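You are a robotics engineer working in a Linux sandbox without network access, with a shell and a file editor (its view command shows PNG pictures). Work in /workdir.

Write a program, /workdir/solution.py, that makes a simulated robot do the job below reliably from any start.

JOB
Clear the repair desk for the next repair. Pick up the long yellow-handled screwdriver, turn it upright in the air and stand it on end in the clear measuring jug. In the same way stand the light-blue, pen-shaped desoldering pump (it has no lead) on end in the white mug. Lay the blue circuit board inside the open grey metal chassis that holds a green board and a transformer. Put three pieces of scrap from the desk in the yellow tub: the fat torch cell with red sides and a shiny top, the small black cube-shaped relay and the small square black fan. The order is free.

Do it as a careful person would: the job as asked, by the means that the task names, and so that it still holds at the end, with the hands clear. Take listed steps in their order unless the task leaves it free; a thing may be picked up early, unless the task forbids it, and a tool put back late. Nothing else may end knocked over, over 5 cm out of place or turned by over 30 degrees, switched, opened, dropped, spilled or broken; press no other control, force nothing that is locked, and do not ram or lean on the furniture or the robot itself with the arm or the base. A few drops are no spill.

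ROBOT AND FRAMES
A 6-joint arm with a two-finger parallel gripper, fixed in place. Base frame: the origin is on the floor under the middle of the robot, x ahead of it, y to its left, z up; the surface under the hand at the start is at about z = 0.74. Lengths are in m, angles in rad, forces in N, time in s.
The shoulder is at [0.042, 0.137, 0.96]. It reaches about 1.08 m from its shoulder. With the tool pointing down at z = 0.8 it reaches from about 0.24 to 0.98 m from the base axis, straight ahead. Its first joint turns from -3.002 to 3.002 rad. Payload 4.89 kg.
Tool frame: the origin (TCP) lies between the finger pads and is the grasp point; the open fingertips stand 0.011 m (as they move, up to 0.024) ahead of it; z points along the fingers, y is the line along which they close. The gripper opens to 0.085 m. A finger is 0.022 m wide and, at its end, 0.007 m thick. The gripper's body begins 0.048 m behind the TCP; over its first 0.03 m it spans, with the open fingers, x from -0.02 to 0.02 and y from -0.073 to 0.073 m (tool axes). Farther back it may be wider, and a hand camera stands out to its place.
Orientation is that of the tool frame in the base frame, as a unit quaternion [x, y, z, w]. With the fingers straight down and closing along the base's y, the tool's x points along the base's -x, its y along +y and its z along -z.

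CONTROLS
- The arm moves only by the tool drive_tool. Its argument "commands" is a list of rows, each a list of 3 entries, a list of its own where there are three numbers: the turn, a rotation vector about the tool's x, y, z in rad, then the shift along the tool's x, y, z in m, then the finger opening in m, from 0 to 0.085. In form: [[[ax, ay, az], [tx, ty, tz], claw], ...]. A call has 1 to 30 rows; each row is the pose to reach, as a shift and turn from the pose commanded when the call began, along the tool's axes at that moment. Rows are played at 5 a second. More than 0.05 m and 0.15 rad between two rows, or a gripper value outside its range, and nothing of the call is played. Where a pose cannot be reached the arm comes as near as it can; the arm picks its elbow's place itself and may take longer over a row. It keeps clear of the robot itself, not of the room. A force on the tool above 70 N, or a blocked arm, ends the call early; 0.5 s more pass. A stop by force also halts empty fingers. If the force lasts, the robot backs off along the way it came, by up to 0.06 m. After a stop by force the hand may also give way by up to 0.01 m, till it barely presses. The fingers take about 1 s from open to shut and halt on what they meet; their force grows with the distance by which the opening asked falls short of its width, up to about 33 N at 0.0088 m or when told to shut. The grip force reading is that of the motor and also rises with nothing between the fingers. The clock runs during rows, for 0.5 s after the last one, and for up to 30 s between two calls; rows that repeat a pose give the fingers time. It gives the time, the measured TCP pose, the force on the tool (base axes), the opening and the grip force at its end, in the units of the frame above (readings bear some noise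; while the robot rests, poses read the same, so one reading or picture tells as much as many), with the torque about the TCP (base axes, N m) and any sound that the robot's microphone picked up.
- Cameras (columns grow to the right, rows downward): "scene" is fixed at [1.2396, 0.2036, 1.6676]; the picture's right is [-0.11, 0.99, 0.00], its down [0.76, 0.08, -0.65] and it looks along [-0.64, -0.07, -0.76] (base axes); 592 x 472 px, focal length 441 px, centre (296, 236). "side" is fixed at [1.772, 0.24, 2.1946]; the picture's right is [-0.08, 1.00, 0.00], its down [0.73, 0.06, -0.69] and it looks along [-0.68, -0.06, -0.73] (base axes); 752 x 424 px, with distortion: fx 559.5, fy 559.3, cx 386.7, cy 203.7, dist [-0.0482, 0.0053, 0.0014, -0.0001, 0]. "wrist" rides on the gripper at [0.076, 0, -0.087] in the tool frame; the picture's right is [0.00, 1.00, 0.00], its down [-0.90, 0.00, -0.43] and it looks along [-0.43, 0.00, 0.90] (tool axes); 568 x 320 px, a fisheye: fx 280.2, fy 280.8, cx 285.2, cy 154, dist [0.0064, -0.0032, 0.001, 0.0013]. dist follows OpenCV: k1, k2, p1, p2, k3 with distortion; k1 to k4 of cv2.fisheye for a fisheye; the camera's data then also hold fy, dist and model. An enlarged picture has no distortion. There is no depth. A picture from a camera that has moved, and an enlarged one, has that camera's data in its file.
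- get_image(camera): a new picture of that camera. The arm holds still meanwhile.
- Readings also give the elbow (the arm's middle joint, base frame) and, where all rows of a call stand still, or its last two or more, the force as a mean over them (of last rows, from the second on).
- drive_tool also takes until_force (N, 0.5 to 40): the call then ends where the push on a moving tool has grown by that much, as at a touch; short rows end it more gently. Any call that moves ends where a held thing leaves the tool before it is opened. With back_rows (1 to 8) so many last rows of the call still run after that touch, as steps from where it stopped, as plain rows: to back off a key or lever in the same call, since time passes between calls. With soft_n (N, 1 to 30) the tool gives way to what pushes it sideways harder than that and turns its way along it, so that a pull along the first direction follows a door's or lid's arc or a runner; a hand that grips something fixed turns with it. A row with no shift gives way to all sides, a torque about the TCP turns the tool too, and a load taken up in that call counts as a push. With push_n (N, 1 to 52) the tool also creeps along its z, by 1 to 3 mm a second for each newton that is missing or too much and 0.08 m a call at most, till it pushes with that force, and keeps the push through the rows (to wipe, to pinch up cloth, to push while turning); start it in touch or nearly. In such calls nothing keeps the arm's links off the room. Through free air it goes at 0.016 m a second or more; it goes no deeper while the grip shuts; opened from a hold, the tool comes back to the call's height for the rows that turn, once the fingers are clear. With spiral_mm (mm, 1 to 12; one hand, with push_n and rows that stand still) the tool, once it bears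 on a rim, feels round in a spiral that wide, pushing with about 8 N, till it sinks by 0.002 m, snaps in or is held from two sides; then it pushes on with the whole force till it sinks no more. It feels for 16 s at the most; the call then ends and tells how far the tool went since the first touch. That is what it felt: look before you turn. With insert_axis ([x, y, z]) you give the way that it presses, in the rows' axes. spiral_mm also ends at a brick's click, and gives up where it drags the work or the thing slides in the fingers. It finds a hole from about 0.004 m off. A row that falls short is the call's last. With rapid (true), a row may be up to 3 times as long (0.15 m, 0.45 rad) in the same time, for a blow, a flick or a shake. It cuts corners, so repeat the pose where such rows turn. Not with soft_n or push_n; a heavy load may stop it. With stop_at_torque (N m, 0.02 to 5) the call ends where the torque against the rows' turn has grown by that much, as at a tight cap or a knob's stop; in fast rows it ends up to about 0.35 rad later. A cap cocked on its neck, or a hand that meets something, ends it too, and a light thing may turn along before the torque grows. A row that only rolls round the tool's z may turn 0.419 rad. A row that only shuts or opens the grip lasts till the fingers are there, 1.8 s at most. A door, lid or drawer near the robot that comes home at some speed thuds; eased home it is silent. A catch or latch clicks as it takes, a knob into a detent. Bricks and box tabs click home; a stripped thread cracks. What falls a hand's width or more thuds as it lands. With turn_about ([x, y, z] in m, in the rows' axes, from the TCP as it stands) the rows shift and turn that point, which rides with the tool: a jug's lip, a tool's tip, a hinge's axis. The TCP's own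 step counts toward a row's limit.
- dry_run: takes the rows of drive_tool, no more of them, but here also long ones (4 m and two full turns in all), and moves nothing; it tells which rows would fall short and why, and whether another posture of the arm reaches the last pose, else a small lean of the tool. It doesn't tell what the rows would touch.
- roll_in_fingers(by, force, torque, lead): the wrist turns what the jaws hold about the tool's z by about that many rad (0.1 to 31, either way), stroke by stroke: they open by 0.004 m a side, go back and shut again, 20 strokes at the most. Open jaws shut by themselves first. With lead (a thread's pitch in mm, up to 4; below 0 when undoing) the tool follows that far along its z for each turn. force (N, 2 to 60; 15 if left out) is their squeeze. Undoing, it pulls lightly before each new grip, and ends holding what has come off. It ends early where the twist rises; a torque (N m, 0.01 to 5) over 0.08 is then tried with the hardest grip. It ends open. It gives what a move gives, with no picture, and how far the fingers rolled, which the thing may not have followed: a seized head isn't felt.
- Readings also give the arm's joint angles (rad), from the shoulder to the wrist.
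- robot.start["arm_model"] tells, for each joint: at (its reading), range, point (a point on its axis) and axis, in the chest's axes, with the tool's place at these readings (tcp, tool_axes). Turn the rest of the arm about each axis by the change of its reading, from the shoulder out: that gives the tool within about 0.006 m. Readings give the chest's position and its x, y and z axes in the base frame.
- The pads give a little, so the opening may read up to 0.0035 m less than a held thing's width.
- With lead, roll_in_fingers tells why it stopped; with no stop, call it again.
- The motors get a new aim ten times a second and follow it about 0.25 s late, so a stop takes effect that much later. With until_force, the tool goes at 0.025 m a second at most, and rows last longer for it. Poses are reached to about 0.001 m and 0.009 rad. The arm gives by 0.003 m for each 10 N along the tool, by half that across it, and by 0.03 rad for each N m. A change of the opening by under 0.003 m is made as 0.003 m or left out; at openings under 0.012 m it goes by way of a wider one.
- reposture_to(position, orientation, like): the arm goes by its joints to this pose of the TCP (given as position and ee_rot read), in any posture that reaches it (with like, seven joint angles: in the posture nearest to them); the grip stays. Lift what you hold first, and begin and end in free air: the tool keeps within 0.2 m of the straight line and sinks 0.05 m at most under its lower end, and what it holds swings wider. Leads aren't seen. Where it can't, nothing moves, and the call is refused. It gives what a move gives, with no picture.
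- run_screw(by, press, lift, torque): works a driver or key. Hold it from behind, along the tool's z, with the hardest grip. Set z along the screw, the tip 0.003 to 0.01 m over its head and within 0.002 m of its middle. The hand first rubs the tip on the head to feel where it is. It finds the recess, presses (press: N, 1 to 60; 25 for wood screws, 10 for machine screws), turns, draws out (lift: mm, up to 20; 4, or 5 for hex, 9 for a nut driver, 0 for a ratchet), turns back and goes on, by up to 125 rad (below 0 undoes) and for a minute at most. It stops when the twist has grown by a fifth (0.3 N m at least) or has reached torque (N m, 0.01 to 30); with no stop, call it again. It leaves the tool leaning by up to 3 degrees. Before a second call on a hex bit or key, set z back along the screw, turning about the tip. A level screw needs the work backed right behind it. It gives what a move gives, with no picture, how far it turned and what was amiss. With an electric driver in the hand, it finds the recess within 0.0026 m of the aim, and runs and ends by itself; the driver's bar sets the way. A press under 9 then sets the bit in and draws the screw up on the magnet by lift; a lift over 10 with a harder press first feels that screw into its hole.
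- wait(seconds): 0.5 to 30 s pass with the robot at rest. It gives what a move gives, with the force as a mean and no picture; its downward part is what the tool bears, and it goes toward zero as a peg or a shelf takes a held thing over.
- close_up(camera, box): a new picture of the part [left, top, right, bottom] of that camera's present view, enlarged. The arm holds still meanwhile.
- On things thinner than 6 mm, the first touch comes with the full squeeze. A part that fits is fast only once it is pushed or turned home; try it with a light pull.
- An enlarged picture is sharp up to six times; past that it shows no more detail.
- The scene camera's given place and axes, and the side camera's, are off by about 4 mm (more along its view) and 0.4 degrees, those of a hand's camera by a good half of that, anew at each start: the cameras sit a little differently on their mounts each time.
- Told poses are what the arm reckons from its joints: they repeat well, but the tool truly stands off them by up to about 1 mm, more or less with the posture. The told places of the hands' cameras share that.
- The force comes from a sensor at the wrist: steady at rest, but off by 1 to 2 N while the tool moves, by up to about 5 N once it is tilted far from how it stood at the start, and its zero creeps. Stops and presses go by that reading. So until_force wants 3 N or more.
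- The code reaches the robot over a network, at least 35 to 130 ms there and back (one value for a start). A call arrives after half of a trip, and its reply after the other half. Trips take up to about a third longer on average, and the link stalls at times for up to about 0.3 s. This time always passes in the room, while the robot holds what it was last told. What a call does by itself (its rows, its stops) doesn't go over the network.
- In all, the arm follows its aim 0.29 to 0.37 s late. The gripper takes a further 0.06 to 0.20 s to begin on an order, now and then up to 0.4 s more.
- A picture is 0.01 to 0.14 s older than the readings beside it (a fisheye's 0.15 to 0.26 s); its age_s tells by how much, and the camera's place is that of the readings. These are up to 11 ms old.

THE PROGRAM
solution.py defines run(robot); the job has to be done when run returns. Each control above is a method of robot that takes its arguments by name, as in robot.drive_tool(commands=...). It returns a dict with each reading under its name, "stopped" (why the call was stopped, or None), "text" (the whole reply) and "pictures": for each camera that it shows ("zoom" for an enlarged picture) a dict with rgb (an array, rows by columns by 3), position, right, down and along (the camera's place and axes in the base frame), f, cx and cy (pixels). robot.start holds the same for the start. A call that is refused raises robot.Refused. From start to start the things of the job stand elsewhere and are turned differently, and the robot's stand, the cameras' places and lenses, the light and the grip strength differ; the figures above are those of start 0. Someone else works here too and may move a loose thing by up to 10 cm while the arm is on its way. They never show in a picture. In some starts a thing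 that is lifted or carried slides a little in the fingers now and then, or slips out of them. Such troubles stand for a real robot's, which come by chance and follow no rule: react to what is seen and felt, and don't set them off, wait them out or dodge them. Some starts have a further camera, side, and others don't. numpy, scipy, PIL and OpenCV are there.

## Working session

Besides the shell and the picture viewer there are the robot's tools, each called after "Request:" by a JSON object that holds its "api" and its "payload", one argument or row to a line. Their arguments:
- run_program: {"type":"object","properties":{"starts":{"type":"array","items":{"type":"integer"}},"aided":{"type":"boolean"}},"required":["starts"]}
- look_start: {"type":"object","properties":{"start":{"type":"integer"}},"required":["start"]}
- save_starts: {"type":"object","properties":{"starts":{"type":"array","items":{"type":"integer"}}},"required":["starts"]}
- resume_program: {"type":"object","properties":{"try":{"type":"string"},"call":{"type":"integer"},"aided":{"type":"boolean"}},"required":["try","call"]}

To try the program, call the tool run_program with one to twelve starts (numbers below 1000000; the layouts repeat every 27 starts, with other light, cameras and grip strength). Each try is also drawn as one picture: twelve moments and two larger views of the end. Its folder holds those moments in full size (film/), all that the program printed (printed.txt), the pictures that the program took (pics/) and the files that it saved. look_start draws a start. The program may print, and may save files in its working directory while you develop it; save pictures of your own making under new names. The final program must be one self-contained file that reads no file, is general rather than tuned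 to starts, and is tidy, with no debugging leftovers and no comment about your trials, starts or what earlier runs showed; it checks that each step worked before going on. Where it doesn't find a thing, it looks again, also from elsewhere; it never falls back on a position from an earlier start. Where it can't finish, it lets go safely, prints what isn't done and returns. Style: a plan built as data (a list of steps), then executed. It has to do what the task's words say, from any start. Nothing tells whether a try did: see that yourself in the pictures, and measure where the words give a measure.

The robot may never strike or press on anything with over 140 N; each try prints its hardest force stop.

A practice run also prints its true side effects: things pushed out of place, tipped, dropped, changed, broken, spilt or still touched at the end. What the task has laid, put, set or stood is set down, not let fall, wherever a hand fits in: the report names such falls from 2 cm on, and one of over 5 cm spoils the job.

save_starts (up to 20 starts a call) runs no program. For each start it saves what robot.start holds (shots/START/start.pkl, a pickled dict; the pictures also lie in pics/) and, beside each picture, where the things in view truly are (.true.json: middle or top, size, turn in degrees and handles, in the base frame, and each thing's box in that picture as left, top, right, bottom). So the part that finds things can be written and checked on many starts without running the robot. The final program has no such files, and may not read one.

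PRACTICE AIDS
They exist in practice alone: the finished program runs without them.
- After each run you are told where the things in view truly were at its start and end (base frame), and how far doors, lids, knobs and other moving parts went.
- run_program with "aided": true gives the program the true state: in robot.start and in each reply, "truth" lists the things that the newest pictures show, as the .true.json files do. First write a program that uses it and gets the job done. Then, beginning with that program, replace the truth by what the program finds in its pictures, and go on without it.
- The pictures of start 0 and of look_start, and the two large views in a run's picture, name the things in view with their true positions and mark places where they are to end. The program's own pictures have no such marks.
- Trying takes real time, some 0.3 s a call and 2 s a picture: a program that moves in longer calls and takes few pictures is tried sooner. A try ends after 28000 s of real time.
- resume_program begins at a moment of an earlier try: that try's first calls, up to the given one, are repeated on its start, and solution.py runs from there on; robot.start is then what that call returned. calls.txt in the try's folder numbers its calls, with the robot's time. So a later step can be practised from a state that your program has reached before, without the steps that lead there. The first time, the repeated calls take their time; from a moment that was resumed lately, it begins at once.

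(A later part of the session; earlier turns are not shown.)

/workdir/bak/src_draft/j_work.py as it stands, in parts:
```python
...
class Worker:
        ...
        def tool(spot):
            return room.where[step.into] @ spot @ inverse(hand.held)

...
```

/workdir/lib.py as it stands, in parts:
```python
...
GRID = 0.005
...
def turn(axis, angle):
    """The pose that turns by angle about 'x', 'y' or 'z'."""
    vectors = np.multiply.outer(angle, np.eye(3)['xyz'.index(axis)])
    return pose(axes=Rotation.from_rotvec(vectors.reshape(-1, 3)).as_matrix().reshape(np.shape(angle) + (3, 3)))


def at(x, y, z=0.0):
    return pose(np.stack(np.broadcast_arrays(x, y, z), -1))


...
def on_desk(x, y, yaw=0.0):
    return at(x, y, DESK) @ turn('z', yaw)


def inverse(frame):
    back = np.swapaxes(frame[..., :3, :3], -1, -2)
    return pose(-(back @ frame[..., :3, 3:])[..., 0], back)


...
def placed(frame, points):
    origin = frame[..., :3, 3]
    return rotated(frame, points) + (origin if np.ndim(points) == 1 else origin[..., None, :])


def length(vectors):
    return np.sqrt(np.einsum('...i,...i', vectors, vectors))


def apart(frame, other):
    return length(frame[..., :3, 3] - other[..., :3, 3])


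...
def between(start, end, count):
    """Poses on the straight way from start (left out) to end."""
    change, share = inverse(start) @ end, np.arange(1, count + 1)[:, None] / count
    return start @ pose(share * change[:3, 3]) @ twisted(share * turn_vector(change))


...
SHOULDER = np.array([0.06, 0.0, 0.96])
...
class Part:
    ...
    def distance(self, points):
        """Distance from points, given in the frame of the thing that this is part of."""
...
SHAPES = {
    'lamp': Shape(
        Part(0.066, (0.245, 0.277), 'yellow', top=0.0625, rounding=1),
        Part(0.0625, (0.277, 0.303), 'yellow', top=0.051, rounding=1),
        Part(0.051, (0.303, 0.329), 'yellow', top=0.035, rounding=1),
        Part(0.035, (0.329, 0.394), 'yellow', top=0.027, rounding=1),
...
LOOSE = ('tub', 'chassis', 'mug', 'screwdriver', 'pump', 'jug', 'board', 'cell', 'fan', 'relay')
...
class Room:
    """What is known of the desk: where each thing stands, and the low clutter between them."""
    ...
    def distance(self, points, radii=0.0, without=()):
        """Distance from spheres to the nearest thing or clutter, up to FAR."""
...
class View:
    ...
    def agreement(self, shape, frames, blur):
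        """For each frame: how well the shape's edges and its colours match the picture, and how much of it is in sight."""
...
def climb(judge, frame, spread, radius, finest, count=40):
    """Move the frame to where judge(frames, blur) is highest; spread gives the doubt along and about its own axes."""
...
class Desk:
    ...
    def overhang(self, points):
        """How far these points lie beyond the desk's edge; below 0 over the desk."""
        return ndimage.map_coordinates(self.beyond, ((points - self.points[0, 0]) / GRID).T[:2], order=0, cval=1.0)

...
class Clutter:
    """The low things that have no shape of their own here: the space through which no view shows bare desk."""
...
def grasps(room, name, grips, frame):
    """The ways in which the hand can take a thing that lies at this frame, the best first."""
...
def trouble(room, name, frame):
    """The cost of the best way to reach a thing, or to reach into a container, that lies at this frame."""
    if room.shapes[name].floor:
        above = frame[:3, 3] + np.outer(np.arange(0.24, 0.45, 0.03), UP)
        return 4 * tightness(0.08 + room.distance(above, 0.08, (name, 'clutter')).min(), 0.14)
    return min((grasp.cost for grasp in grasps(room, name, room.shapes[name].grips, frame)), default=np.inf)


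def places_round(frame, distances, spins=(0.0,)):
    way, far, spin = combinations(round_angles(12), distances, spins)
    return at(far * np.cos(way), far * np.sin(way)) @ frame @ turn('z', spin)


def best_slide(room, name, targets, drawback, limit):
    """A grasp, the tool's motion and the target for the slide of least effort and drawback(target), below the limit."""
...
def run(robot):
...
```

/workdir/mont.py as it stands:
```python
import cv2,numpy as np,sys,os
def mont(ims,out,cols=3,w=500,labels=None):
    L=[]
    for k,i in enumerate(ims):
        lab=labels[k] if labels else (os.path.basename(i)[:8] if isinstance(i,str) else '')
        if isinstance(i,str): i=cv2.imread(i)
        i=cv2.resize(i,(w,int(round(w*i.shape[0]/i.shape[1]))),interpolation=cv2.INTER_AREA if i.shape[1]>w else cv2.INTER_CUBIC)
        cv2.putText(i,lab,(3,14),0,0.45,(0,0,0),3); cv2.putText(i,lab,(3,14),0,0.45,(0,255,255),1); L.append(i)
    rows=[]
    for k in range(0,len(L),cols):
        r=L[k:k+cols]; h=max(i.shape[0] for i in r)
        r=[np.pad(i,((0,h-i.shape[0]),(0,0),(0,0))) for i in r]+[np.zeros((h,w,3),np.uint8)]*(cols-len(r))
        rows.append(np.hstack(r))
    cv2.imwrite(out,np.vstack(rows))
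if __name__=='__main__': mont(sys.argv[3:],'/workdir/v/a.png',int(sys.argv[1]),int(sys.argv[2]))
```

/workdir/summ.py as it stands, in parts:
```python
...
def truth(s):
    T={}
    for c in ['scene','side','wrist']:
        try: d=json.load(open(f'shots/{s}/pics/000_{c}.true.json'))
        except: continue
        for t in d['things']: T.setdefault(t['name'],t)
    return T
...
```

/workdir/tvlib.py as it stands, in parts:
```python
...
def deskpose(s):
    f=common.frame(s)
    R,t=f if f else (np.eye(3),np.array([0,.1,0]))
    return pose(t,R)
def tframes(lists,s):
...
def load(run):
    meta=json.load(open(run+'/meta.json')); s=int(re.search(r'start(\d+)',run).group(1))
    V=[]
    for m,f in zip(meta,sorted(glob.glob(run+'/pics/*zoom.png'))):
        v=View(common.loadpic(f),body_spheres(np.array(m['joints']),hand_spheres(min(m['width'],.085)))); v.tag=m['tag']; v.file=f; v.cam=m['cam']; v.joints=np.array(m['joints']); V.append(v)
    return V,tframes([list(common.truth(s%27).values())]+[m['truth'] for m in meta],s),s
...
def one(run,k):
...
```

```bash
cd /workdir && cat tvlib.py show.py ts.py && ls runs | tail -20 && df -h /workdir | tail -1
```

```text
import json,glob,time,sys,re
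import numpy as np,cv2
from lib import *
import common
from mont import mont
TN={'cell':'red torch cell','tub':'flat cell tub','screwdriver':'blunt flat screwdriver','jug':'jug','pump':'desoldering pump','mug':'test mug','board':'circuit board','chassis':'open receiver chassis','relay':'relay','fan':'salvaged fan'}
def deskpose(s):
    f=common.frame(s)
    R,t=f if f else (np.eye(3),np.array([0,.1,0]))
    return pose(t,R)
def tframes(lists,s):
    T={};Y={}
    for L in lists:
        for t in L:
            if t['name']=='relay' and t['size'][2]<0.02: continue
            if 'centre' in t: Y.setdefault(t['name'],t.get('yaw',0))
            if t['name'] not in T or ('top' in t and 'top' not in T[t['name']]): T[t['name']]=t
    F={}
    for n,tn in TN.items():
        if tn in T:
            t=T[tn]; c=t.get('top',t.get('centre')); F[n]=on_desk(c[0],c[1],np.radians(Y.get(tn,t['yaw'])))
            if 'top' not in t and n=='mug': F[n]=F[n]@at(-.017,0)
    D=deskpose(s)
    F['lamp']=D@on_desk(.648,-.283,-1.23);F['steam cleaner']=D@on_desk(.859,-.308,-np.pi/2);F['cabinet']=D@on_desk(.929,.383,np.pi/2)
    return F
def load(run):
    meta=json.load(open(run+'/meta.json')); s=int(re.search(r'start(\d+)',run).group(1))
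    V=[]
    for m,f in zip(meta,sorted(glob.glob(run+'/pics/*zoom.png'))):
        v=View(common.loadpic(f),body_spheres(np.array(m['joints']),hand_spheres(min(m['width'],.085)))); v.tag=m['tag']; v.file=f; v.cam=m['cam']; v.joints=np.array(m['joints']); V.append(v)
    return V,tframes([list(common.truth(s%27).values())]+[m['truth'] for m in meta],s),s
def overlay(v,shape,frames,pad=1.5,size=300,cols=[(0,0,255),(0,255,0),(255,0,255)]):
    c=v.pixels(shape.corners,frames[0]); m=(c.min(0)+c.max(0))/2; h=min(400,np.ptp(c,axis=0).max()/2*pad)
    if h==400: m=np.array(v.rgb.shape[1::-1])/2; h=300
    k=size/2/h; M=np.array([[k,0,size/2-k*m[0]],[0,k,size/2-k*m[1]]])
    im=v.rgb[...,::-1].clip(0,255).astype(np.uint8); im[v.free==0,1]//=2
    im=cv2.warpAffine(im,M,(size,size),flags=cv2.INTER_CUBIC)
    p,r,a,b,cr,_=shape.edges
    for F,col in zip(frames,cols):
        e=placed(inverse(F),v.eye); fa,fb=((e-p)*a).sum(1)>0,((e-p)*b).sum(1)>0
        ok=(fa!=fb)|((cr>0)&(fa|shape.clear))
        for q in v.pixels(p[ok],F):
            q=M@np.r_[q,1]
            if np.abs(q).max()<5000: cv2.circle(im,(int(q[0]*8),int(q[1]*8)),8,col,-1,cv2.LINE_AA,3)
    return im
RUNS=sorted(glob.glob('runs/006*'))+['runs/005_start25']
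def views_of(shape, views, frame):
    return [view for view in views if view.free[view.cells(view.pixels(shape.edges[0], frame))].mean() > 0.12]


def one(run,k):
    run=run if run.startswith('runs') else 'runs/'+run
    m=json.load(open(run+'/meta.json')); f=sorted(glob.glob(run+'/pics/*zoom.png'))[k]
    v=View(common.loadpic(f),body_spheres(np.array(m[k]['joints']),hand_spheres(min(m[k]['width'],.085))))
    if m[k]['cam']=='wrist':
        sh=re.search(r'wrist shift \[(.*?)\]',open(run+'/log.txt').read()).group(1)
        v.frame=v.frame@pose(np.array(sh.split(),float)/1000); v.beside_robot[int(v.pixels([PALM],tool_pose(np.array(m[k]['joints'])))[0,1]):]=0
    else: v.frame=np.load(run+'/clutter.npz')['shift']@v.frame
    Z=np.load(run+'/clutter.npz')
    if 'wg' in Z: v.gain=Z['wg' if m[k]['cam']=='wrist' else 'sg']
    return v,m
# show.py size cols run:k:name[:pad[:next]] ...
from tvlib import *
size,cols=int(sys.argv[1]),int(sys.argv[2]); ims=[]
for a in sys.argv[3:]:
    a=a.split(':'); r=a[0].split('_'); v,m=one(r[0]+'_start'+r[1],int(a[1])); k=int(a[1])
    if len(a)>2: im=overlay(v,SHAPES[a[2]],[np.array(m[j]['where'][a[2]]) for j in (k,min(k+1,len(m)-1))],float(a[3]) if len(a)>3 else 1.6,size)
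    else: im=cv2.resize(v.rgb[...,::-1],(size,size),interpolation=cv2.INTER_AREA)
    im=(255*(im/255)**.8).astype(np.uint8); cv2.putText(im,':'.join(a[:2]),(3,14),0,.45,(0,255,255),1); ims.append(im)
ims+=[0*ims[0]]*(-len(ims)%cols)
cv2.imwrite('v/a.png',np.vstack([np.hstack(ims[i:i+cols]) for i in range(0,len(ims),cols)]))
# offline survey on saved runs: ts.py part nparts [globs]
from tvlib import *
import lib,types
R=sorted(sum([glob.glob('runs/'+a+'*') for a in (sys.argv[3:] or ['012','015','018'])],[]))
for run in R[int(sys.argv[1])::int(sys.argv[2])]:
    s=int(run.split('start')[1]); m=json.load(open(run+'/meta.json')); F=sorted(glob.glob(run+'/pics/*zoom.png')); N=[]
    lib.note=lambda *a:N.append(a); lib.dump=lambda *a:None
    n=next(k for k in range(1,30) if m[k]['cam']=='scene')+4
    V=[View(common.loadpic(F[k]),body_spheres(np.array(m[k]['joints']),hand_spheres(min(m[k]['width'],.085)))) for k in range(n)]
    Wr=[v for v,x in zip(V,m) if x['cam']=='wrist']; Sc=V[len(Wr):]
    for v,x in zip(Wr,m): v.beside_robot[int(v.pixels([PALM],tool_pose(np.array(x['joints'])))[0,1]):]=0
    S=Scout.__new__(Scout); S.room=Room(); S.hand=types.SimpleNamespace(glide=lambda *a:None,aim=np.eye(4),carried=lambda:[]); S.wrist_shift=S.scene_shift=np.eye(4); S.sweep=lambda:(Wr,Sc)
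    t=time.time(); S.survey(); T=tframes([list(common.truth(k).values()) for k in range(s%27,40,27)]+[x['truth'] for x in m[:n]],s%27); o=[]
    for a in N:
        if a[0]=='cand': nm=a[1]; mk=[x[1] for x in a[2]]+[0]
        elif a[0]=='cabinet': nm='cabinet'; mk=[a[2],0]
        else: continue
        e=1000*apart(S.room.where[nm],T[nm]) if nm in S.room.where and nm in T else -1
        o.append('%s%d'%(nm[:2],100*mk[0])+('/%d'%(100*mk[1]) if mk[1]>mk[0]-.17 else '')+('(**%dmm)'%e if e>12 or e<0 else ''))
    print(run[5:].replace('start',''),' '.join(o),'%ds'%(time.time()-t),flush=True)
015_start44
015_start52
016_start52
017_start52
018_start29
018_start31
018_start32
018_start42
018_start46
018_start48
018_start53
018_start79
019_start106
019_start30
019_start35
019_start36
019_start39
019_start56
019_start75
019_start80
/dev/vda        252G  3.6G   78G   5% /
```

```bash
cd /workdir && sed -i 's/else: im=cv2.resize(v.rgb\[...,::-1\],/else: im=cv2.resize(v.rgb[...,::-1].clip(0,255),/' show.py && python3 show.py 380 3 019_75:26 019_75:27 019_75:28 019_75:32 019_75:33 019_75:95 && ls runs/019_start75 | head
```

```text
calls.txt
carry.txt
clutter.npz
film
film.png
log.txt
meta.json
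pics
printed.txt
solution.py
```

View /workdir/v/a.png

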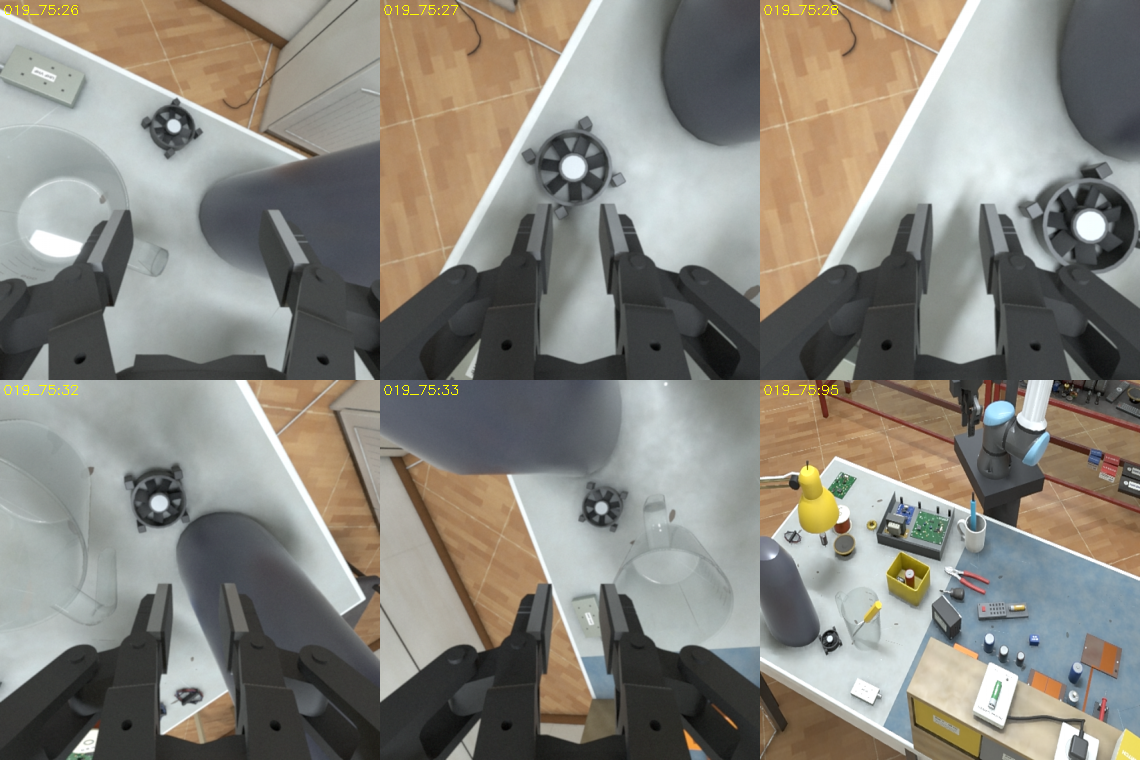

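```bash
cd /workdir && cat > t8.py <<'E'
from tvlib import *
import lib,types
lib.note=lambda *a:None
def room_of(run,k):
    m=json.load(open('runs/'+run+'/meta.json')); s=int(run.split('start')[1])
    room=Room(); room.where={n:np.array(f) for n,f in m[k]['where'].items()}
    def oh(p):
        P=placed(inverse(deskpose(s%27)),p); return -np.minimum(np.minimum(P[:,0]-.18,1-P[:,0]),P[:,1]+.6)
    room.desk=types.SimpleNamespace(overhang=oh)
    Z=np.load('runs/'+run+'/clutter.npz'); C=Clutter.__new__(Clutter); C.origin=Z['origin']
    C.gaps=(GRID*ndimage.distance_transform_edt(~(np.arange(46)<Z['h'][...,None]))).astype(np.float32); room.clutter=C
    return room,m
if __name__=='__main__':
    room,m=room_of('019_start75',34)
    F=room.where['fan']; sh=SHAPES['fan']
    print({n:f[:2,3].round(3) for n,f in room.where.items()})
    for wo in ((),('clutter',),('clutter','jug'),('clutter','steam cleaner')):
        print(wo,room.distance(placed(F,sh.skin),without=('fan',*wo)).min())
    print(len(grasps(room,'fan',sh.grips,F)),[ (round(g.cost,1),g.tool[:3,2].round(2)) for g in grasps(room,'fan',sh.slides,F)[:5]])
    for n in ('jug','steam cleaner','lamp','tub'):
        j=room.where.pop(n)
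        print(n,[round(g.cost,1) for g in grasps(room,'fan',sh.grips,F)[:3]],[ (round(g.cost,1),g.tool[:3,2].round(2)) for g in grasps(room,'fan',sh.slides,F)[:3]])
        room.where[n]=j
E
OMP_NUM_THREADS=1 python3 t8.py
```

```text
{'tub': array([0.554, 0.337]), 'chassis': array([0.455, 0.121]), 'mug': array([0.26 , 0.261]), 'screwdriver': array([0.167, 0.399]), 'pump': array([-0.004,  0.429]), 'lamp': array([0.8  , 0.187]), 'steam cleaner': array([0.964, 0.317]), 'cabinet': array([0.531, 0.858]), 'jug': array([0.737, 0.441]), 'cell': array([0.044, 0.548]), 'fan': array([0.858, 0.421]), 'relay': array([0.677, 0.65 ]), 'board': array([0.484, 0.041])}
() 0.010647156611916501
('clutter',) 0.010647156611916501
('clutter', 'jug') 0.010647156611916501
('clutter', 'steam cleaner') 0.025770323306424127
0 []
jug [np.float64(0.3), np.float64(0.6), np.float64(0.8)] [(np.float64(0.1), array([ 0.18, -0.32, -0.93])), (np.float64(0.2), array([ 0.24, -0.42, -0.88])), (np.float64(0.2), array([ 0.24, -0.42, -0.88]))]
steam cleaner [] []
lamp [] []
tub [] []
```

```bash
cd /workdir && cat > t9.py <<'E'
from t8 import *
for run in sorted(sum([glob.glob('runs/'+a+'*') for a in ('012','015','018','019')],[])):
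    m=json.load(open(run+'/meta.json')); s=int(run.split('start')[1]); last={}; held=set(); out=[]
    for k,x in enumerate(m):
        if x.get('load'): held.add(TN[x['load']])
        for t in x['truth']:
            if t['name']=='relay' and t['size'][2]<0.02: continue
            key=(t['name'],'top' in t)
            if t['name'] in held or t['name'] not in TN.values(): continue
            c=np.array(t.get('top',t.get('centre')))
            if key in last and .03<length(c-last[key][0]) and not any(o[0]==t['name'] for o in out):
                n=[a for a,b in TN.items() if b==t['name']][0]
                room=Room(); room.where={a:np.array(f) for a,f in x['where'].items()}
                g=room.distance(placed(on_desk(c[0],c[1],np.radians(t['yaw'])),SHAPES[n].skin),without=(n,)).min()
                out.append((t['name'],k,int(x['t']),(100*(c-last[key][0])).round(1).tolist(),round(t['yaw']-last[key][1]),'gap%d'%(1000*g),'r%.2f>%.2f'%(length((last[key][0]-SHOULDER)[:2]),length((c-SHOULDER)[:2]))))
            last[key]=(c,t['yaw'])
    print(run[5:],out)
E
OMP_NUM_THREADS=1 python3 t9.py
```

```text
012_start0 []
012_start1 []
012_start25 [('circuit board', 16, 64, [6.4, -45.1, 0.0], -112, 'gap60', 'r0.70>0.74'), ('relay', 51, 268, [-43.2, 3.2, 0.0], -161, 'gap60', 'r0.91>0.70')]
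012_start6 [('salvaged fan', 32, 179, [-8.4, -0.1, 0.0], -5, 'gap18', 'r1.04>0.96'), ('relay', 52, 294, [-13.1, 64.5, 0.0], 35, 'gap60', 'r0.81>0.69')]
015_start33 [('salvaged fan', 30, 167, [-4.3, 7.8, 0.0], -21, 'gap60', 'r1.04>0.97'), ('relay', 39, 216, [-13.1, 64.5, 0.0], 35, 'gap60', 'r0.81>0.69'), ('red torch cell', 40, 223, [2.4, -5.6, 0.0], 1, 'gap43', 'r0.48>0.46')]
015_start34 [('salvaged fan', 28, 138, [7.3, -3.5, 0.0], -6, 'gap31', 'r0.78>0.86'), ('relay', 40, 205, [-18.2, 57.3, 0.0], 23, 'gap60', 'r0.69>0.76')]
015_start37 [('circuit board', 19, 85, [5.7, 4.2, 0.0], -1, 'gap17', 'r0.96>0.93'), ('relay', 41, 202, [16.6, 64.2, 0.0], 33, 'gap60', 'r1.02>0.67')]
015_start38 [('circuit board', 21, 106, [-2.8, 2.1, 0.0], 0, 'gap59', 'r0.91>0.89'), ('relay', 45, 237, [-33.1, 5.7, 0.0], -111, 'gap60', 'r0.83>0.72')]
015_start41 [('relay', 38, 206, [-21.3, 35.9, 0.0], 98, 'gap60', 'r0.75>0.76'), ('blunt flat screwdriver', 65, 355, [-0.1, 8.9, 0.0], 0, 'gap51', 'r0.44>0.53')]
015_start43 [('circuit board', 19, 86, [-7.0, -0.9, 0.0], -1, 'gap24', 'r0.80>0.73'), ('relay', 41, 212, [-12.2, 69.4, 0.0], 9, 'gap52', 'r0.73>0.70')]
015_start44 [('circuit board', 19, 84, [-2.2, 8.1, 0.0], 4, 'gap16', 'r0.82>0.87')]
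015_start52 [('flat cell tub', 27, 134, [-5.6, 1.0, 0.0], -1, 'gap25', 'r0.87>0.82'), ('relay', 39, 211, [-43.2, 3.2, 0.0], -161, 'gap60', 'r0.91>0.70')]
018_start29 [('salvaged fan', 29, 150, [-8.4, 0.1, 0.0], -7, 'gap6', 'r0.87>0.80'), ('relay', 45, 240, [-43.7, 12.2, 0.0], -76, 'gap60', 'r0.85>0.70')]
018_start31 [('salvaged fan', 29, 151, [-4.8, 5.3, 0.0], -6, 'gap60', 'r0.95>0.89')]
018_start32 []
018_start42 [('salvaged fan', 30, 155, [-8.7, 0.2, 0.0], -1, 'gap60', 'r1.01>0.94'), ('relay', 39, 201, [-37.9, 8.5, 0.0], -122, 'gap60', 'r0.84>0.68')]
018_start46 [('circuit board', 16, 69, [-41.2, -34.3, 0.0], 148, 'gap60', 'r0.90>0.83'), ('salvaged fan', 32, 175, [-7.6, -4.5, 0.0], -1, 'gap60', 'r1.03>0.97'), ('relay', 43, 239, [-22.4, 31.2, 0.0], -61, 'gap60', 'r0.89>0.70'), ('blunt flat screwdriver', 65, 361, [0.0, 4.5, 0.0], -360, 'gap60', 'r0.41>0.41')]
018_start48 [('relay', 405, 1200, [-46.8, 1.4, 0.0], 24, 'gap60', 'r0.90>0.68'), ('desoldering pump', 406, 1209, [1.1, 5.1, 0.0], 0, 'gap26', 'r0.43>0.48')]
018_start53 []
018_start79 [('circuit board', 17, 74, [6.4, -45.1, 0.0], -112, 'gap60', 'r0.70>0.74'), ('flat cell tub', 30, 153, [-3.7, 2.4, 0.0], 1, 'gap15', 'r0.87>0.84'), ('relay', 41, 219, [-43.2, 3.2, 0.0], -161, 'gap60', 'r0.91>0.70')]
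019_start106 [('circuit board', 16, 68, [6.4, -45.1, 0.0], -111, 'gap60', 'r0.70>0.74'), ('flat cell tub', 52, 334, [-5.4, 3.2, 0.0], -2, 'gap11', 'r0.87>0.83'), ('relay', 66, 420, [-43.2, 3.2, 0.0], -161, 'gap60', 'r0.91>0.70')]
019_start30 [('relay', 36, 178, [-11.8, 67.3, 0.0], 53, 'gap60', 'r0.64>0.76'), ('red torch cell', 37, 181, [-0.4, -9.1, 0.0], -5, 'gap56', 'r0.66>0.58')]
019_start35 [('circuit board', 19, 84, [2.1, 6.2, 0.0], 1, 'gap60', 'r0.89>0.89')]
019_start36 [('circuit board', 16, 67, [5.7, -83.4, 0.0], -124, 'gap60', 'r0.92>0.78'), ('relay', 36, 186, [-55.7, 35.8, 0.0], -141, 'gap60', 'r0.86>0.68')]
019_start39 [('salvaged fan', 28, 140, [3.0, -8.6, 0.0], -12, 'gap25', 'r0.97>0.95'), ('relay', 50, 272, [-54.0, 11.1, 0.0], -44, 'gap38', 'r0.89>0.68')]
019_start56 [('relay', 35, 181, [-43.7, 12.2, 0.0], -76, 'gap57', 'r0.85>0.70')]
019_start75 [('salvaged fan', 28, 177, [-4.6, -7.5, 0.0], -1, 'gap10', 'r0.98>0.90'), ('relay', 41, 246, [-46.8, 1.4, 0.0], 24, 'gap60', 'r0.90>0.68')]
019_start80 [('relay', 35, 196, [-60.1, 30.5, 0.0], -133, 'gap24', 'r0.95>0.75'), ('blunt flat screwdriver', 57, 339, [-0.2, 8.9, 0.0], 0, 'gap60', 'r0.47>0.55'), ('desoldering pump', 72, 431, [-4.4, 7.7, 0.0], 1, 'gap53', 'r0.33>0.38')]
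```

```bash
cd /workdir && cat > tm.py <<'E'
# offline mover test: tm.py part nparts things N
from t8 import *
def layout(s):
    room=Room(); room.where=tframes([list(common.truth(k).values()) for k in range(s%27,40,27)],s)
    def oh(p):
        P=placed(inverse(deskpose(s)),p); return -np.minimum(np.minimum(P[:,0]-.18,1-P[:,0]),P[:,1]+.6)
    room.desk=types.SimpleNamespace(overhang=oh)
    for r in sorted(glob.glob('runs/0[12]*'))[::-1]:
        if int(r.split('start')[1])%27==s and r[5:8] not in ('016','017','014','013','010','011'):
            R,_=room_of(r[5:],16); room.clutter=R.clutter
            for n in LOOSE:
                if n not in room.where and n in R.where: room.where[n]=R.where[n]
            break
    room.at_first=dict(room.where)
    return room
def moved(room,n,rng):
    for _ in range(100):
        a,d=rng.uniform(0,7),rng.uniform(.05,.095); F=at(d*np.cos(a),d*np.sin(a))@room.at_first[n]@turn('z',rng.normal(0,.12))
        P=placed(F,SHAPES[n].skin)
        if room.distance(P,without=(n,)).min()>.007 and room.desk.overhang(P).max()<-.005 and length((F[:3,3]-SHOULDER)[:2])<max(.98,length((room.at_first[n][:3,3]-SHOULDER)[:2])): return F
if __name__=='__main__':
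  for s in range(int(sys.argv[1]),27,int(sys.argv[2])):
    room=layout(s); out=[]
    for n in sys.argv[3].split(','):
        if n not in room.where: continue
        rng=np.random.default_rng(s); o=''
        for i in range(int(sys.argv[4])):
            F=moved(room,n,rng)
            if F is None: break
            room.where[n]=F; c=trouble(room,n,F)
            if c<=2: o+='.'; continue
            way=best_slide(room,n,places_round(F,(.045,.09),(0,-.4,.4)),partial(trouble,room,n),c-.7)
            if way: o+='s'
            elif c<9: o+=str(int(c))
            else:
                fix=[]
                for b in LOOSE:
                    if b!=n and b in room.where and apart(room.where[b],F)<.35:
                        j=room.where.pop(b)
                        if trouble(room,n,F)<9 or grasps(room,n,SHAPES[n].slides,F): fix.append(b[:2])
                        room.where[b]=j
                o+='X(%d h%d g%d %s)'%(i,len(grasps(room,n,SHAPES[n].slides,F)),1000*room.distance(placed(F,SHAPES[n].skin),without=(n,)).min(),','.join(fix))
        room.where[n]=room.at_first[n]; out.append(n[:2]+' '+o)
    print(s,'c' if room.clutter else '-',' | '.join(out),flush=True)
E
(OMP_NUM_THREADS=1 python3 tm.py 0 2 board,fan,relay,cell,screwdriver,pump 10 > o1.txt 2>&1 & OMP_NUM_THREADS=1 python3 tm.py 1 2 board,fan,relay,cell,screwdriver,pump 10 > o2.txt 2>&1; wait); sort -n o1.txt o2.txt
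```

```text
0 c bo .......... | fa ...2s..... | re .......... | ce .......... | sc .......... | pu ..........
1 c bo s2ssssssss | fa .......... | re .......... | ce .......... | sc .......... | pu ..........
2 c bo .......... | fa .......... | re ...X(3 h1 g8 tu,ju,bo,fa)...... | ce .......... | sc .......... | pu ..........
3 c bo .......... | fa .......... | re .ss....... | ce .......... | sc .......... | pu ..........
4 c bo .......... | fa .......... | re ......s..s | ce .......... | sc .......... | pu ..........
5 c bo .s.s..ss.. | fa .......... | re .......... | ce .......... | sc .......... | pu ..........
6 c bo .3.s7.s.ss | fa .....s.s.s | re 3......... | ce .......... | sc .......... | pu ...s......
7 c bo .ss.s.ss.. | fa .......... | re .........s | ce .......... | sc .......... | pu ..........
8 c bo .......... | fa .......... | re .......... | ce .......... | sc .......... | pu ..........
9 c bo .......... | fa .......... | re ..s....ss. | ce .......... | sc .......... | pu ..........
10 c bo X(0 h112 g15 tu,ju,fa,re).s.....s2 | fa .......... | re .........s | ce .......... | sc .......... | pu ..........
11 c bo .s........ | fa .......... | re .......... | ce .......... | sc ...22.3... | pu ..........
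12 c bo ........s. | fa ..s......s | re .........s | ce .......... | sc .......... | pu ..........
13 - bo .......... | fa .......... | re .......... | ce .......... | sc .......... | pu ..........
14 c bo .........s | fa .......... | re .......... | ce .......... | sc ...s..s... | pu ..........
15 c bo .......... | fa .......... | re .......... | ce .......... | sc .......... | pu s.........
16 c bo .......... | fa .......... | re s.....s... | ce .......... | sc .......... | pu ..........
17 c bo .......... | fa .......... | re ....s...s. | ce .......... | sc .......... | pu ..........
18 - bo ...s...... | fa .......... | re .......... | ce X(0 h0 g12 mu)X(1 h0 g10 mu)........ | sc .......... | pu ..........
19 c bo ..s....... | fa .......... | re ....X(4 h0 g8 ju)..... | ce .......... | sc s......... | pu ..........
20 - bo .......... | fa .......... | re .......... | ce .......... | sc .......... | pu ..........
21 c bo .....s.s.. | fa ssX(2 h0 g16 ju)X(3 h0 g20 ju)ssX(6 h2 g21 tu,ju,bo,re).s. | re .......... | ce .......... | sc .......... | pu ..........
22 - bo .......... | fa ....s.s... | re .......... | ce .......... | sc .......... | pu ..........
23 - bo .......... | fa .......... | re .......... | ce .......... | sc .......... | pu ..........
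24 - bo .......... | fa ....s.s... | re .......... | ce .......... | sc .......... | pu ..........
25 c bo .......... | fa .......... | re ..s....s.. | ce .......... | sc .......... | pu ..........
26 c bo ..s7.2s.2s | fa ....s..... | re .......... | ce .......... | sc .......... | pu .....s....
```

```bash
cd /workdir && python3 lg.py 019_106 019_39 019_80 | cut -c1-150
```

```text
== 019_start106 lean 0.100 bo114 fa379 ce462 re509 sc596 pu648
#15 cabinet [.605 .861] .431 2.307
#21 load board [.345 .156 .139] [-.059 -.014 -.008] .551 .445 .054
#22 down .006 [.600 .100 .600]
#26 grasp [.247 .000 -.969] .083 .226 None
#26 grasp [-.247 -.000 -.969] .083 .258 None
#26 grasp [.478 -.070 -.875] .083 .762 None
#26 grasp [-.478 .070 -.875] .083 .792 None
#26 grasp [-.000 -.140 -.990] .083 1.156 5.0
#26 grasp [.000 .140 -.990] .083 1.196 None
#30 SETBACK 147.1 the hand cannot bring the fan into the tub
#32 grasp [.247 .000 -.969] .083 .148 None
#32 grasp [-.247 -.000 -.969] .083 .164 6.1
#32 grasp [.478 -.070 -.875] .083 .725 None
#32 grasp [-.478 .070 -.875] .083 .741 6.9
#32 grasp [.000 .140 -.990] .083 1.202 4.4
#32 grasp [-.000 -.140 -.990] .083 1.784 None
#36 placing 3.8 [.031 -.012 .011] [.133 .106 .985] .004 [.104 .268 -.958]
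#37 down .073 [1.600 .300 -.300]
#39 load fan [.669 -.540 2.172] [.003 -.227 .008] .446 .256 .061
#39 placing 7.2 [.015 .003 .037] [.117 .404 .907] .000 [.589 .246 -.770]
#40 down .017 [3.3 -.500 .700]
#42 SETBACK 237.6 the hand cannot bring the fan into the tub
#44 grasp [-.247 -.000 -.969] .083 .215 6.0
#44 grasp [.247 .000 -.969] .083 .231 None
#44 grasp [-.475 .140 -.869] .083 1.120 4.0
#44 grasp [.475 -.140 -.869] .083 1.132 None
#44 grasp [.000 .140 -.990] .083 1.721 None
#44 grasp [-.000 -.140 -.990] .083 1.745 5.9
#47 stop 286.4 row 3: the held thing left the tool [2.700 .000 -1.200] [.815 .406 .789] .011
#47 SETBACK 288.0 the fan slipped out of the fingers
#48 SLIDE tub 3.3 .613 [-.052 .030]
#51 slid [2.200 -.700 .900]
#53 grasp [.247 .000 -.969] .083 .602 2.312
#57 placing 2.302 [.017 .001 .035] [-.032 .115 .993] .002 [-.136 -.030 -.990]
#61 SLIDE tub 1.474 .000 [.000 .090]
#64 slid [.700 -.300 .100]
#70 load cell [-1.210 .870 2.032] [-.011 .011 .009] .642 .534 .033
#79 load relay [-1.948 .532 3.1] [-.044 -.044 -.042] .669 .559 .030
#83 SLIDE tub inf .488 [.058 -.124]
#86 slid [3.9 -.900 -1.000]
#107 load pump [.564 .526 -.444] [.003 .038 -.018] .634 .475 .020
== 019_start39 lean 0.100 bo118 fa263 ce314 re358 sc408 pu459
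#15 cand lamp [[[.802 .187] .279] [[.507 .714] .154]]
#15 cabinet [.534 .861] .502 2.310
#21 load board [1.420 1.074 -.896] [.030 -.014 .010] .576 .494 .054
#22 load board [-.449 .828 .002] [-.009 -.022 .000] .551 .417 .054
#28 track fan [1.000] [-1.942 21.6] .122
#28 SETBACK 143.6 the fan has been moved
#35 stop 181.2 row 2: the held thing left the tool [.300 .600 1.800] [.894 .452 .774] .042
#35 SETBACK 188.1 the fingers did not close on the fan
#37 SLIDE fan inf .200 [-.090 .000]
#40 slid [.000 .600 -.200]
#45 load fan [-.607 1.567 .986] [-.008 -.011 -.008] .576 .475 .060
#55 load cell [-1.660 -1.372 1.072] [-.003 -.001 -.003] .548 .444 .034
#57 done? cell .442 [.039 .008 .000] [-.022 -.022 .999]
#63 load relay [-1.821 -1.770 2.752] [-.027 -.050 -.012] .675 .526 .030
#67 near jug 1 [[[.603 .436] .469]]
#73 load screwdriver [-.537 .358 .027] [.006 -.023 .002] .772 .674 .024
#84 load pump [.191 1.154 .262] [-.008 -.007 -.028] .681 .600 .019
#86 load pump [-.146 -.442 .156] [.023 -.015 .021] .669 .536 .019
#86 track mug [.104 .797] [.819 -3.2] .401
== 019_start80 lean 0.100 bo130 fa188 ce242 re293 sc386 pu507
#15 cabinet [.640 .896] .461 2.308
#20 track board [1.000] [-2.220 3.8] .366
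#21 load board [2.578 -1.909 -.207] [.031 -.041 .018] .424 .373 .069
#22 load board [.794 -1.406 .349] [.002 .006 .003] .479 .339 .069
#40 load cell [.528 .325 2.066] [-.003 .007 -.001] .579 .417 .033
#48 load relay [-2.969 -1.919 3.5] [.021 .016 .002] .644 .544 .031
#53 grasp [-.100 -.000 -.995] .047 .807 None
#53 grasp [.100 .000 -.995] .047 .858 None
#53 grasp [.100 .000 -.995] .047 1.125 None
#53 SLIDE screwdriver inf .000 [.000 .090]
#56 slid [.000 -.300 .400]
#68 grasp [-.099 -.140 -.985] .031 4.9 None
#68 grasp [.099 .140 -.985] .031 5.0 .507
#68 SLIDE pump 4.1 2.207 [-.045 .078]
#71 slid [.300 -1.200 -.800]
#80 track mug [.654] [34.4 19.6] .484
#84 load pump [3.1 -.002 1.978] [.002 .010 .001] .716 .603 .019
#86 load pump [-.291 -.170 -1.830] [.006 .002 .001] .645 .532 .019
```

```bash
cd /workdir && cat > t10.py <<'E'
from t8 import *
room,m=room_of('019_start106',25)
print({n:f[:2,3].round(3) for n,f in room.where.items()})
n='tub';F=room.where[n]; sh=SHAPES[n]; c=trouble(room,n,F); print(c,[round(g.cost,1) for g in grasps(room,n,sh.slides,F)[:30]])
for T in places_round(F,(.06,.09,.12)):
    sw=placed(between(F,T,6),sh.skin)
    g=room.distance(sw,without=(n,)).min(); g2=room.distance(sw,without=(n,'clutter')).min()
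    w=best_slide(room,n,[T],lambda f:0,99)
    print((T-F)[:2,3].round(3),'%.3f %.3f'%(g,g2),'%.2f'%trouble(room,n,T), w and round(w[0].cost,1))
E
OMP_NUM_THREADS=1 python3 t10.py; python3 show.py 380 3 019_106:25 019_106:49 019_106:62 019_39:34 019_39:35 019_80:80:mug:2.5
```

```text
{'tub': array([0.892, 0.251]), 'chassis': array([0.51 , 0.088]), 'mug': array([0.373, 0.257]), 'screwdriver': array([0.253, 0.341]), 'pump': array([0.052, 0.539]), 'lamp': array([0.873, 0.188]), 'steam cleaner': array([1.038, 0.318]), 'cabinet': array([0.605, 0.861]), 'jug': array([0.638, 0.452]), 'cell': array([0.187, 0.437]), 'fan': array([0.824, 0.389]), 'relay': array([0.715, 0.635]), 'board': array([0.436, 0.076])}
3.8626115040030267 [np.float64(0.5), np.float64(0.6), np.float64(0.6), np.float64(0.6), np.float64(0.7), np.float64(0.8), np.float64(0.8), np.float64(0.8), np.float64(0.8), np.float64(0.9), np.float64(0.9), np.float64(0.9), np.float64(0.9), np.float64(0.9), np.float64(0.9), np.float64(0.9), np.float64(1.0), np.float64(1.0), np.float64(1.0), np.float64(1.0), np.float64(1.1), np.float64(1.1), np.float64(1.1), np.float64(1.1), np.float64(1.1), np.float64(1.2), np.float64(1.2), np.float64(1.2), np.float64(1.2), np.float64(1.2)]
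[0.06 0.  ] -0.013 -0.013 2.24 None
[0.09 0.  ] -0.027 -0.027 2.50 None
[0.12 0.  ] -0.050 -0.050 3.42 None
[0.052 0.03 ] -0.027 -0.027 2.01 None
[0.078 0.045] -0.056 -0.056 3.40 None
[0.104 0.06 ] -0.080 -0.080 4.74 None
[0.03  0.052] -0.022 -0.022 1.60 None
[0.045 0.078] -0.052 -0.052 2.42 None
[0.06  0.104] -0.067 -0.067 3.14 None
[0.   0.06] -0.001 -0.001 1.35 None
[0.   0.09] -0.008 -0.008 0.92 None
[0.   0.12] -0.009 -0.009 0.86 None
[-0.03   0.052] -0.004 -0.004 1.67 None
[-0.045  0.078] -0.006 -0.006 0.80 None
[-0.06   0.104] -0.006 -0.006 0.24 None
[-0.052  0.03 ] 0.006 0.006 2.34 None
[-0.078  0.045] -0.001 -0.001 1.40 None
[-0.104  0.06 ] -0.001 -0.001 0.65 None
[-0.06  0.  ] 0.000 0.035 3.43 None
[-0.09  0.  ] 0.000 0.033 2.50 None
[-0.12  0.  ] 0.000 0.033 1.53 None
[-0.052 -0.03 ] 0.000 0.039 4.80 None
[-0.078 -0.045] 0.000 0.043 4.09 None
[-0.104 -0.06 ] 0.000 0.048 2.95 None
[-0.03  -0.052] 0.000 0.038 5.90 None
[-0.045 -0.078] 0.000 0.043 5.89 None
[-0.06  -0.104] 0.000 0.048 4.30 None
[ 0.   -0.06] 0.000 0.035 5.90 None
[ 0.   -0.09] 0.000 0.039 5.69 None
[ 0.   -0.12] 0.000 0.042 4.18 None
[ 0.03  -0.052] 0.000 0.031 4.58 None
[ 0.045 -0.078] 0.000 0.032 4.91 None
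[ 0.06  -0.104] 0.000 0.033 6.32 None
[ 0.052 -0.03 ] 0.000 0.013 3.28 None
[ 0.078 -0.045] 0.000 0.007 2.54 None
[ 0.104 -0.06 ] -0.000 -0.000 2.84 None
```

View /workdir/v/a.png

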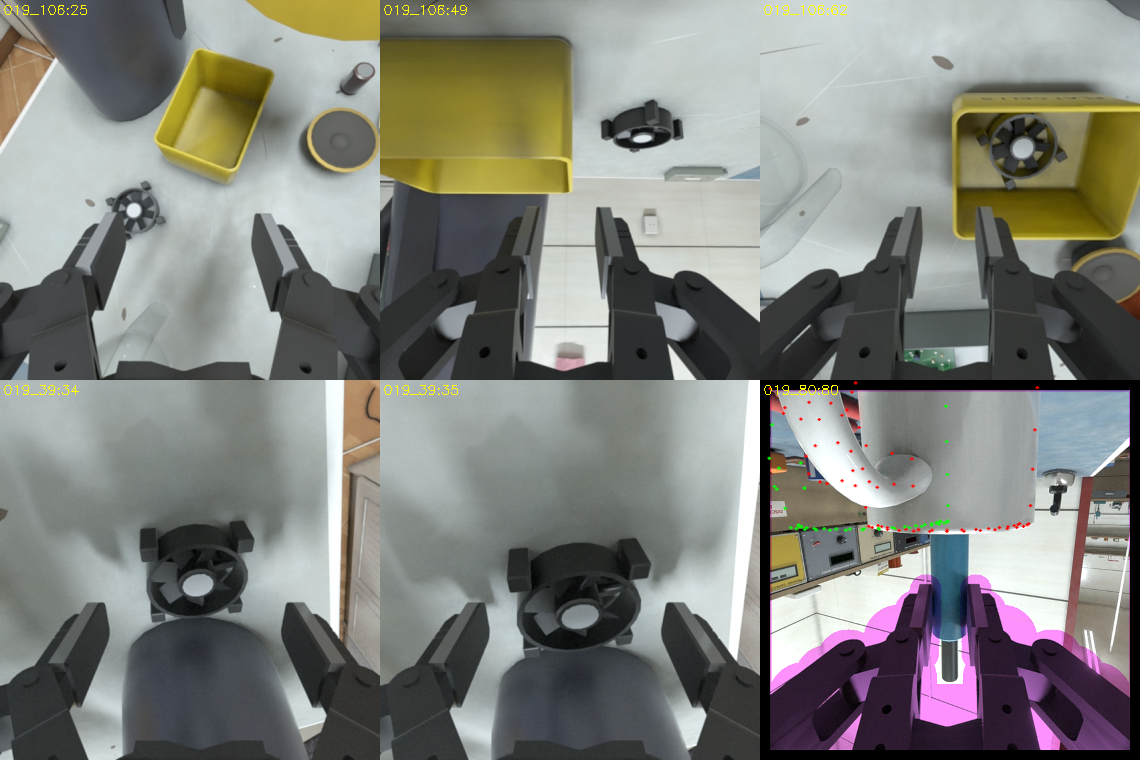

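```bash
cd /workdir && cat > t10.py <<'E'
from t8 import *
for run,k in (('019_start106',25),('018_start79',26),('015_start52',24)):
  room,m=room_of(run,k); print(run)
  n='tub';F=room.where[n]; sh=SHAPES[n]
  for a in np.radians(np.arange(140,181,5)):
    T=at(.12*np.cos(a),.12*np.sin(a))@F
    sw=placed(between(F,T,6),sh.skin)
    g=room.distance(sw,without=room.where).min(); g2=room.distance(sw,without=(n,'clutter')).min()
    print('%d clutter %.3f things %.3f'%(np.degrees(a),g,g2),'%.2f'%trouble(room,n,T))
Z=np.load('runs/019_start106/clutter.npz'); im=cv2.applyColorMap((Z['h']*12).astype(np.uint8),cv2.COLORMAP_JET); im=cv2.resize(im,None,fx=3,fy=3,interpolation=0)
room,m=room_of('019_start106',25)
for n,f in room.where.items():
    for p in placed(f,SHAPES[n].skin):
        if p[2]<.9: q=(p-Z['origin'])/GRID*3+1; cv2.circle(im,(int(q[1]),int(q[0])),0,(255,255,255))
cv2.imwrite('v/a.png',im)
E
OMP_NUM_THREADS=1 python3 t10.py
```

```text
019_start106
140 clutter 0.015 things -0.006 0.47
145 clutter 0.011 things -0.006 0.55
150 clutter 0.008 things -0.001 0.65
155 clutter 0.005 things -0.000 0.76
160 clutter 0.001 things 0.005 0.88
165 clutter 0.000 things 0.012 1.02
170 clutter 0.000 things 0.019 1.18
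175 clutter 0.000 things 0.026 1.35
180 clutter 0.000 things 0.033 1.53
018_start79
140 clutter 0.017 things -0.006 0.45
145 clutter 0.014 things -0.006 0.53
150 clutter 0.010 things -0.001 0.62
155 clutter 0.007 things -0.002 0.73
160 clutter 0.002 things 0.004 0.85
165 clutter 0.000 things 0.010 0.98
170 clutter 0.000 things 0.017 1.13
175 clutter 0.000 things 0.024 1.29
180 clutter 0.000 things 0.031 1.47
015_start52
140 clutter 0.015 things -0.006 0.49
145 clutter 0.013 things -0.006 0.58
150 clutter 0.010 things -0.001 0.67
155 clutter 0.007 things -0.001 0.78
160 clutter 0.003 things 0.005 0.91
165 clutter 0.000 things 0.012 1.05
170 clutter 0.000 things 0.018 1.20
175 clutter 0.000 things 0.025 1.37
180 clutter 0.000 things 0.032 1.56
```

View /workdir/v/a.png

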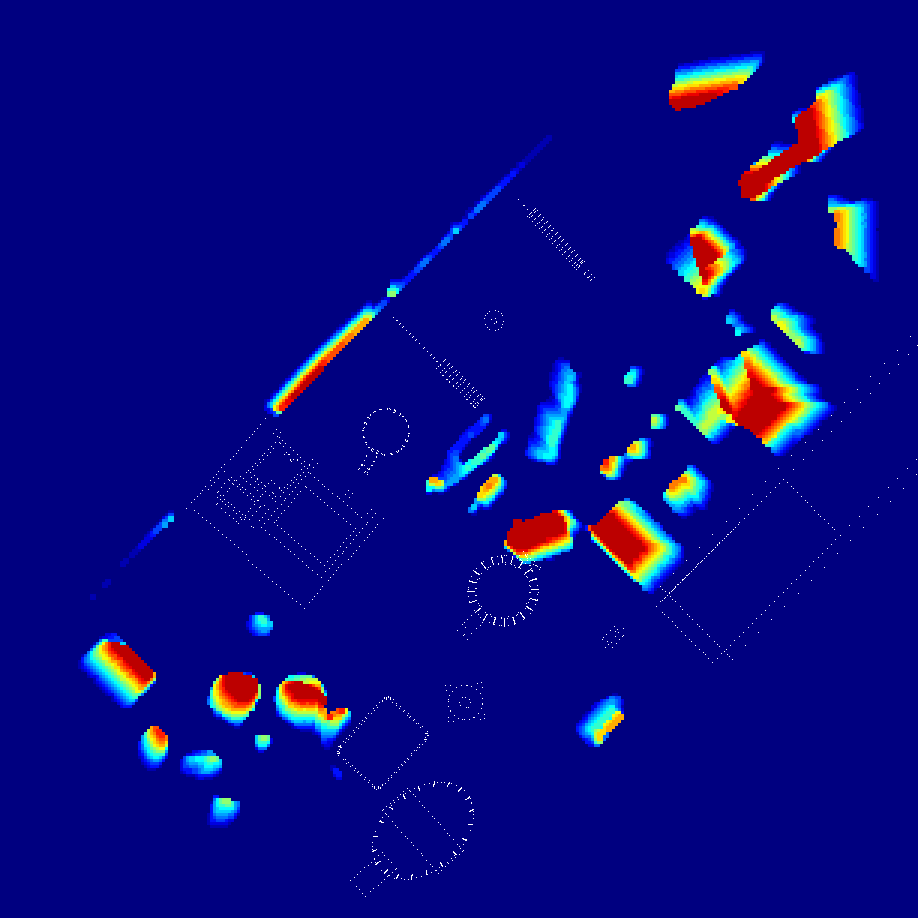

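```bash
cd /workdir && for r in runs/019* runs/018_start{79,42,46,31,32}; do echo -n "${r:5}: "; grep -E 'track (mug|jug)' $r/log.txt | awk '{printf "%s %s %s%s; ", $2,substr($4,1,1),substr($5,3,3),substr($NF,2,3)}'; echo; done
```

```text
019_start106: #96 j .09.44; #97 j .56.72; #107 m .18.58; #109 m .05.59; #110 m .82.67; 
019_start30: #65 j .00.52; #67 j .00.51; #68 j .60.61; #78 m see.22; #80 m see.06; #81 m see0.1; 
019_start35: #65 j .00.47; #66 j see0.0; #76 m .14.50; #77 m .71.55; 
019_start36: #60 j .00.51; #61 j .68.65; #71 m .00.51; #72 m see0.0; 
019_start39: #75 j .00.55; #76 j .67.57; #86 m .10.40; #87 m .82.57; 
019_start56: #65 j .00.49; #66 j .35.54; #76 m .10.56; #77 m .77.44; 
019_start75: #67 j .29.45; #68 j .72.61; #78 m .51.36; #80 m .51.35; #81 m .85.71; 
019_start80: #64 j .01.57; #65 j .60.63; #79 m .00.55; #80 m .65.48; #86 m .00.56; #87 m .64.57; 
018_start79: #73 j .00.52; #75 j .00.52; #76 j .35.69; #86 m .45.54; #88 m .25.55; #89 m .86.59; 
018_start42: #64 j .03.47; #66 j .02.54; #67 j see0.1; #77 m .14.54; #78 m .61.73; 
018_start46: #72 j .00.54; #74 j .00.54; #75 j .37.70; #85 m .00.55; #86 m .74.54; 
018_start31: #66 j .00.49; #68 j .00.52; #69 j .39.62; #79 m .06.59; #81 m .19.58; #82 m .81.60; 
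018_start32: #61 j .00.49; #62 j .37.63; #72 m .00.59; #73 m see0.0; 
```

```bash
cd /workdir && python3 show.py 380 3 019_75:78:mug:2 019_75:79:mug:2 019_39:86:mug:2 019_56:77:mug:2 019_30:78:mug:3 019_30:80:mug:3; cat > t10.py <<'E'
from t8 import *
v,m=one('019_start80',80); F=np.array(m[80]['where']['mug']); sh=SHAPES['mug']
print(climb(partial(score,sh,[v]),F,(.002,.002,0,0,0,.02),sh.radius,.001)[1], v.agreement(sh,np.array([F,m[81]['where']['mug']]),.001))
E
OMP_NUM_THREADS=1 python3 t10.py
```

```text
0.5128931119516126 (array([0.24981835, 0.43642852], dtype=float32), array([0., 0.]), array([0.6783022 , 0.39791058]))
```

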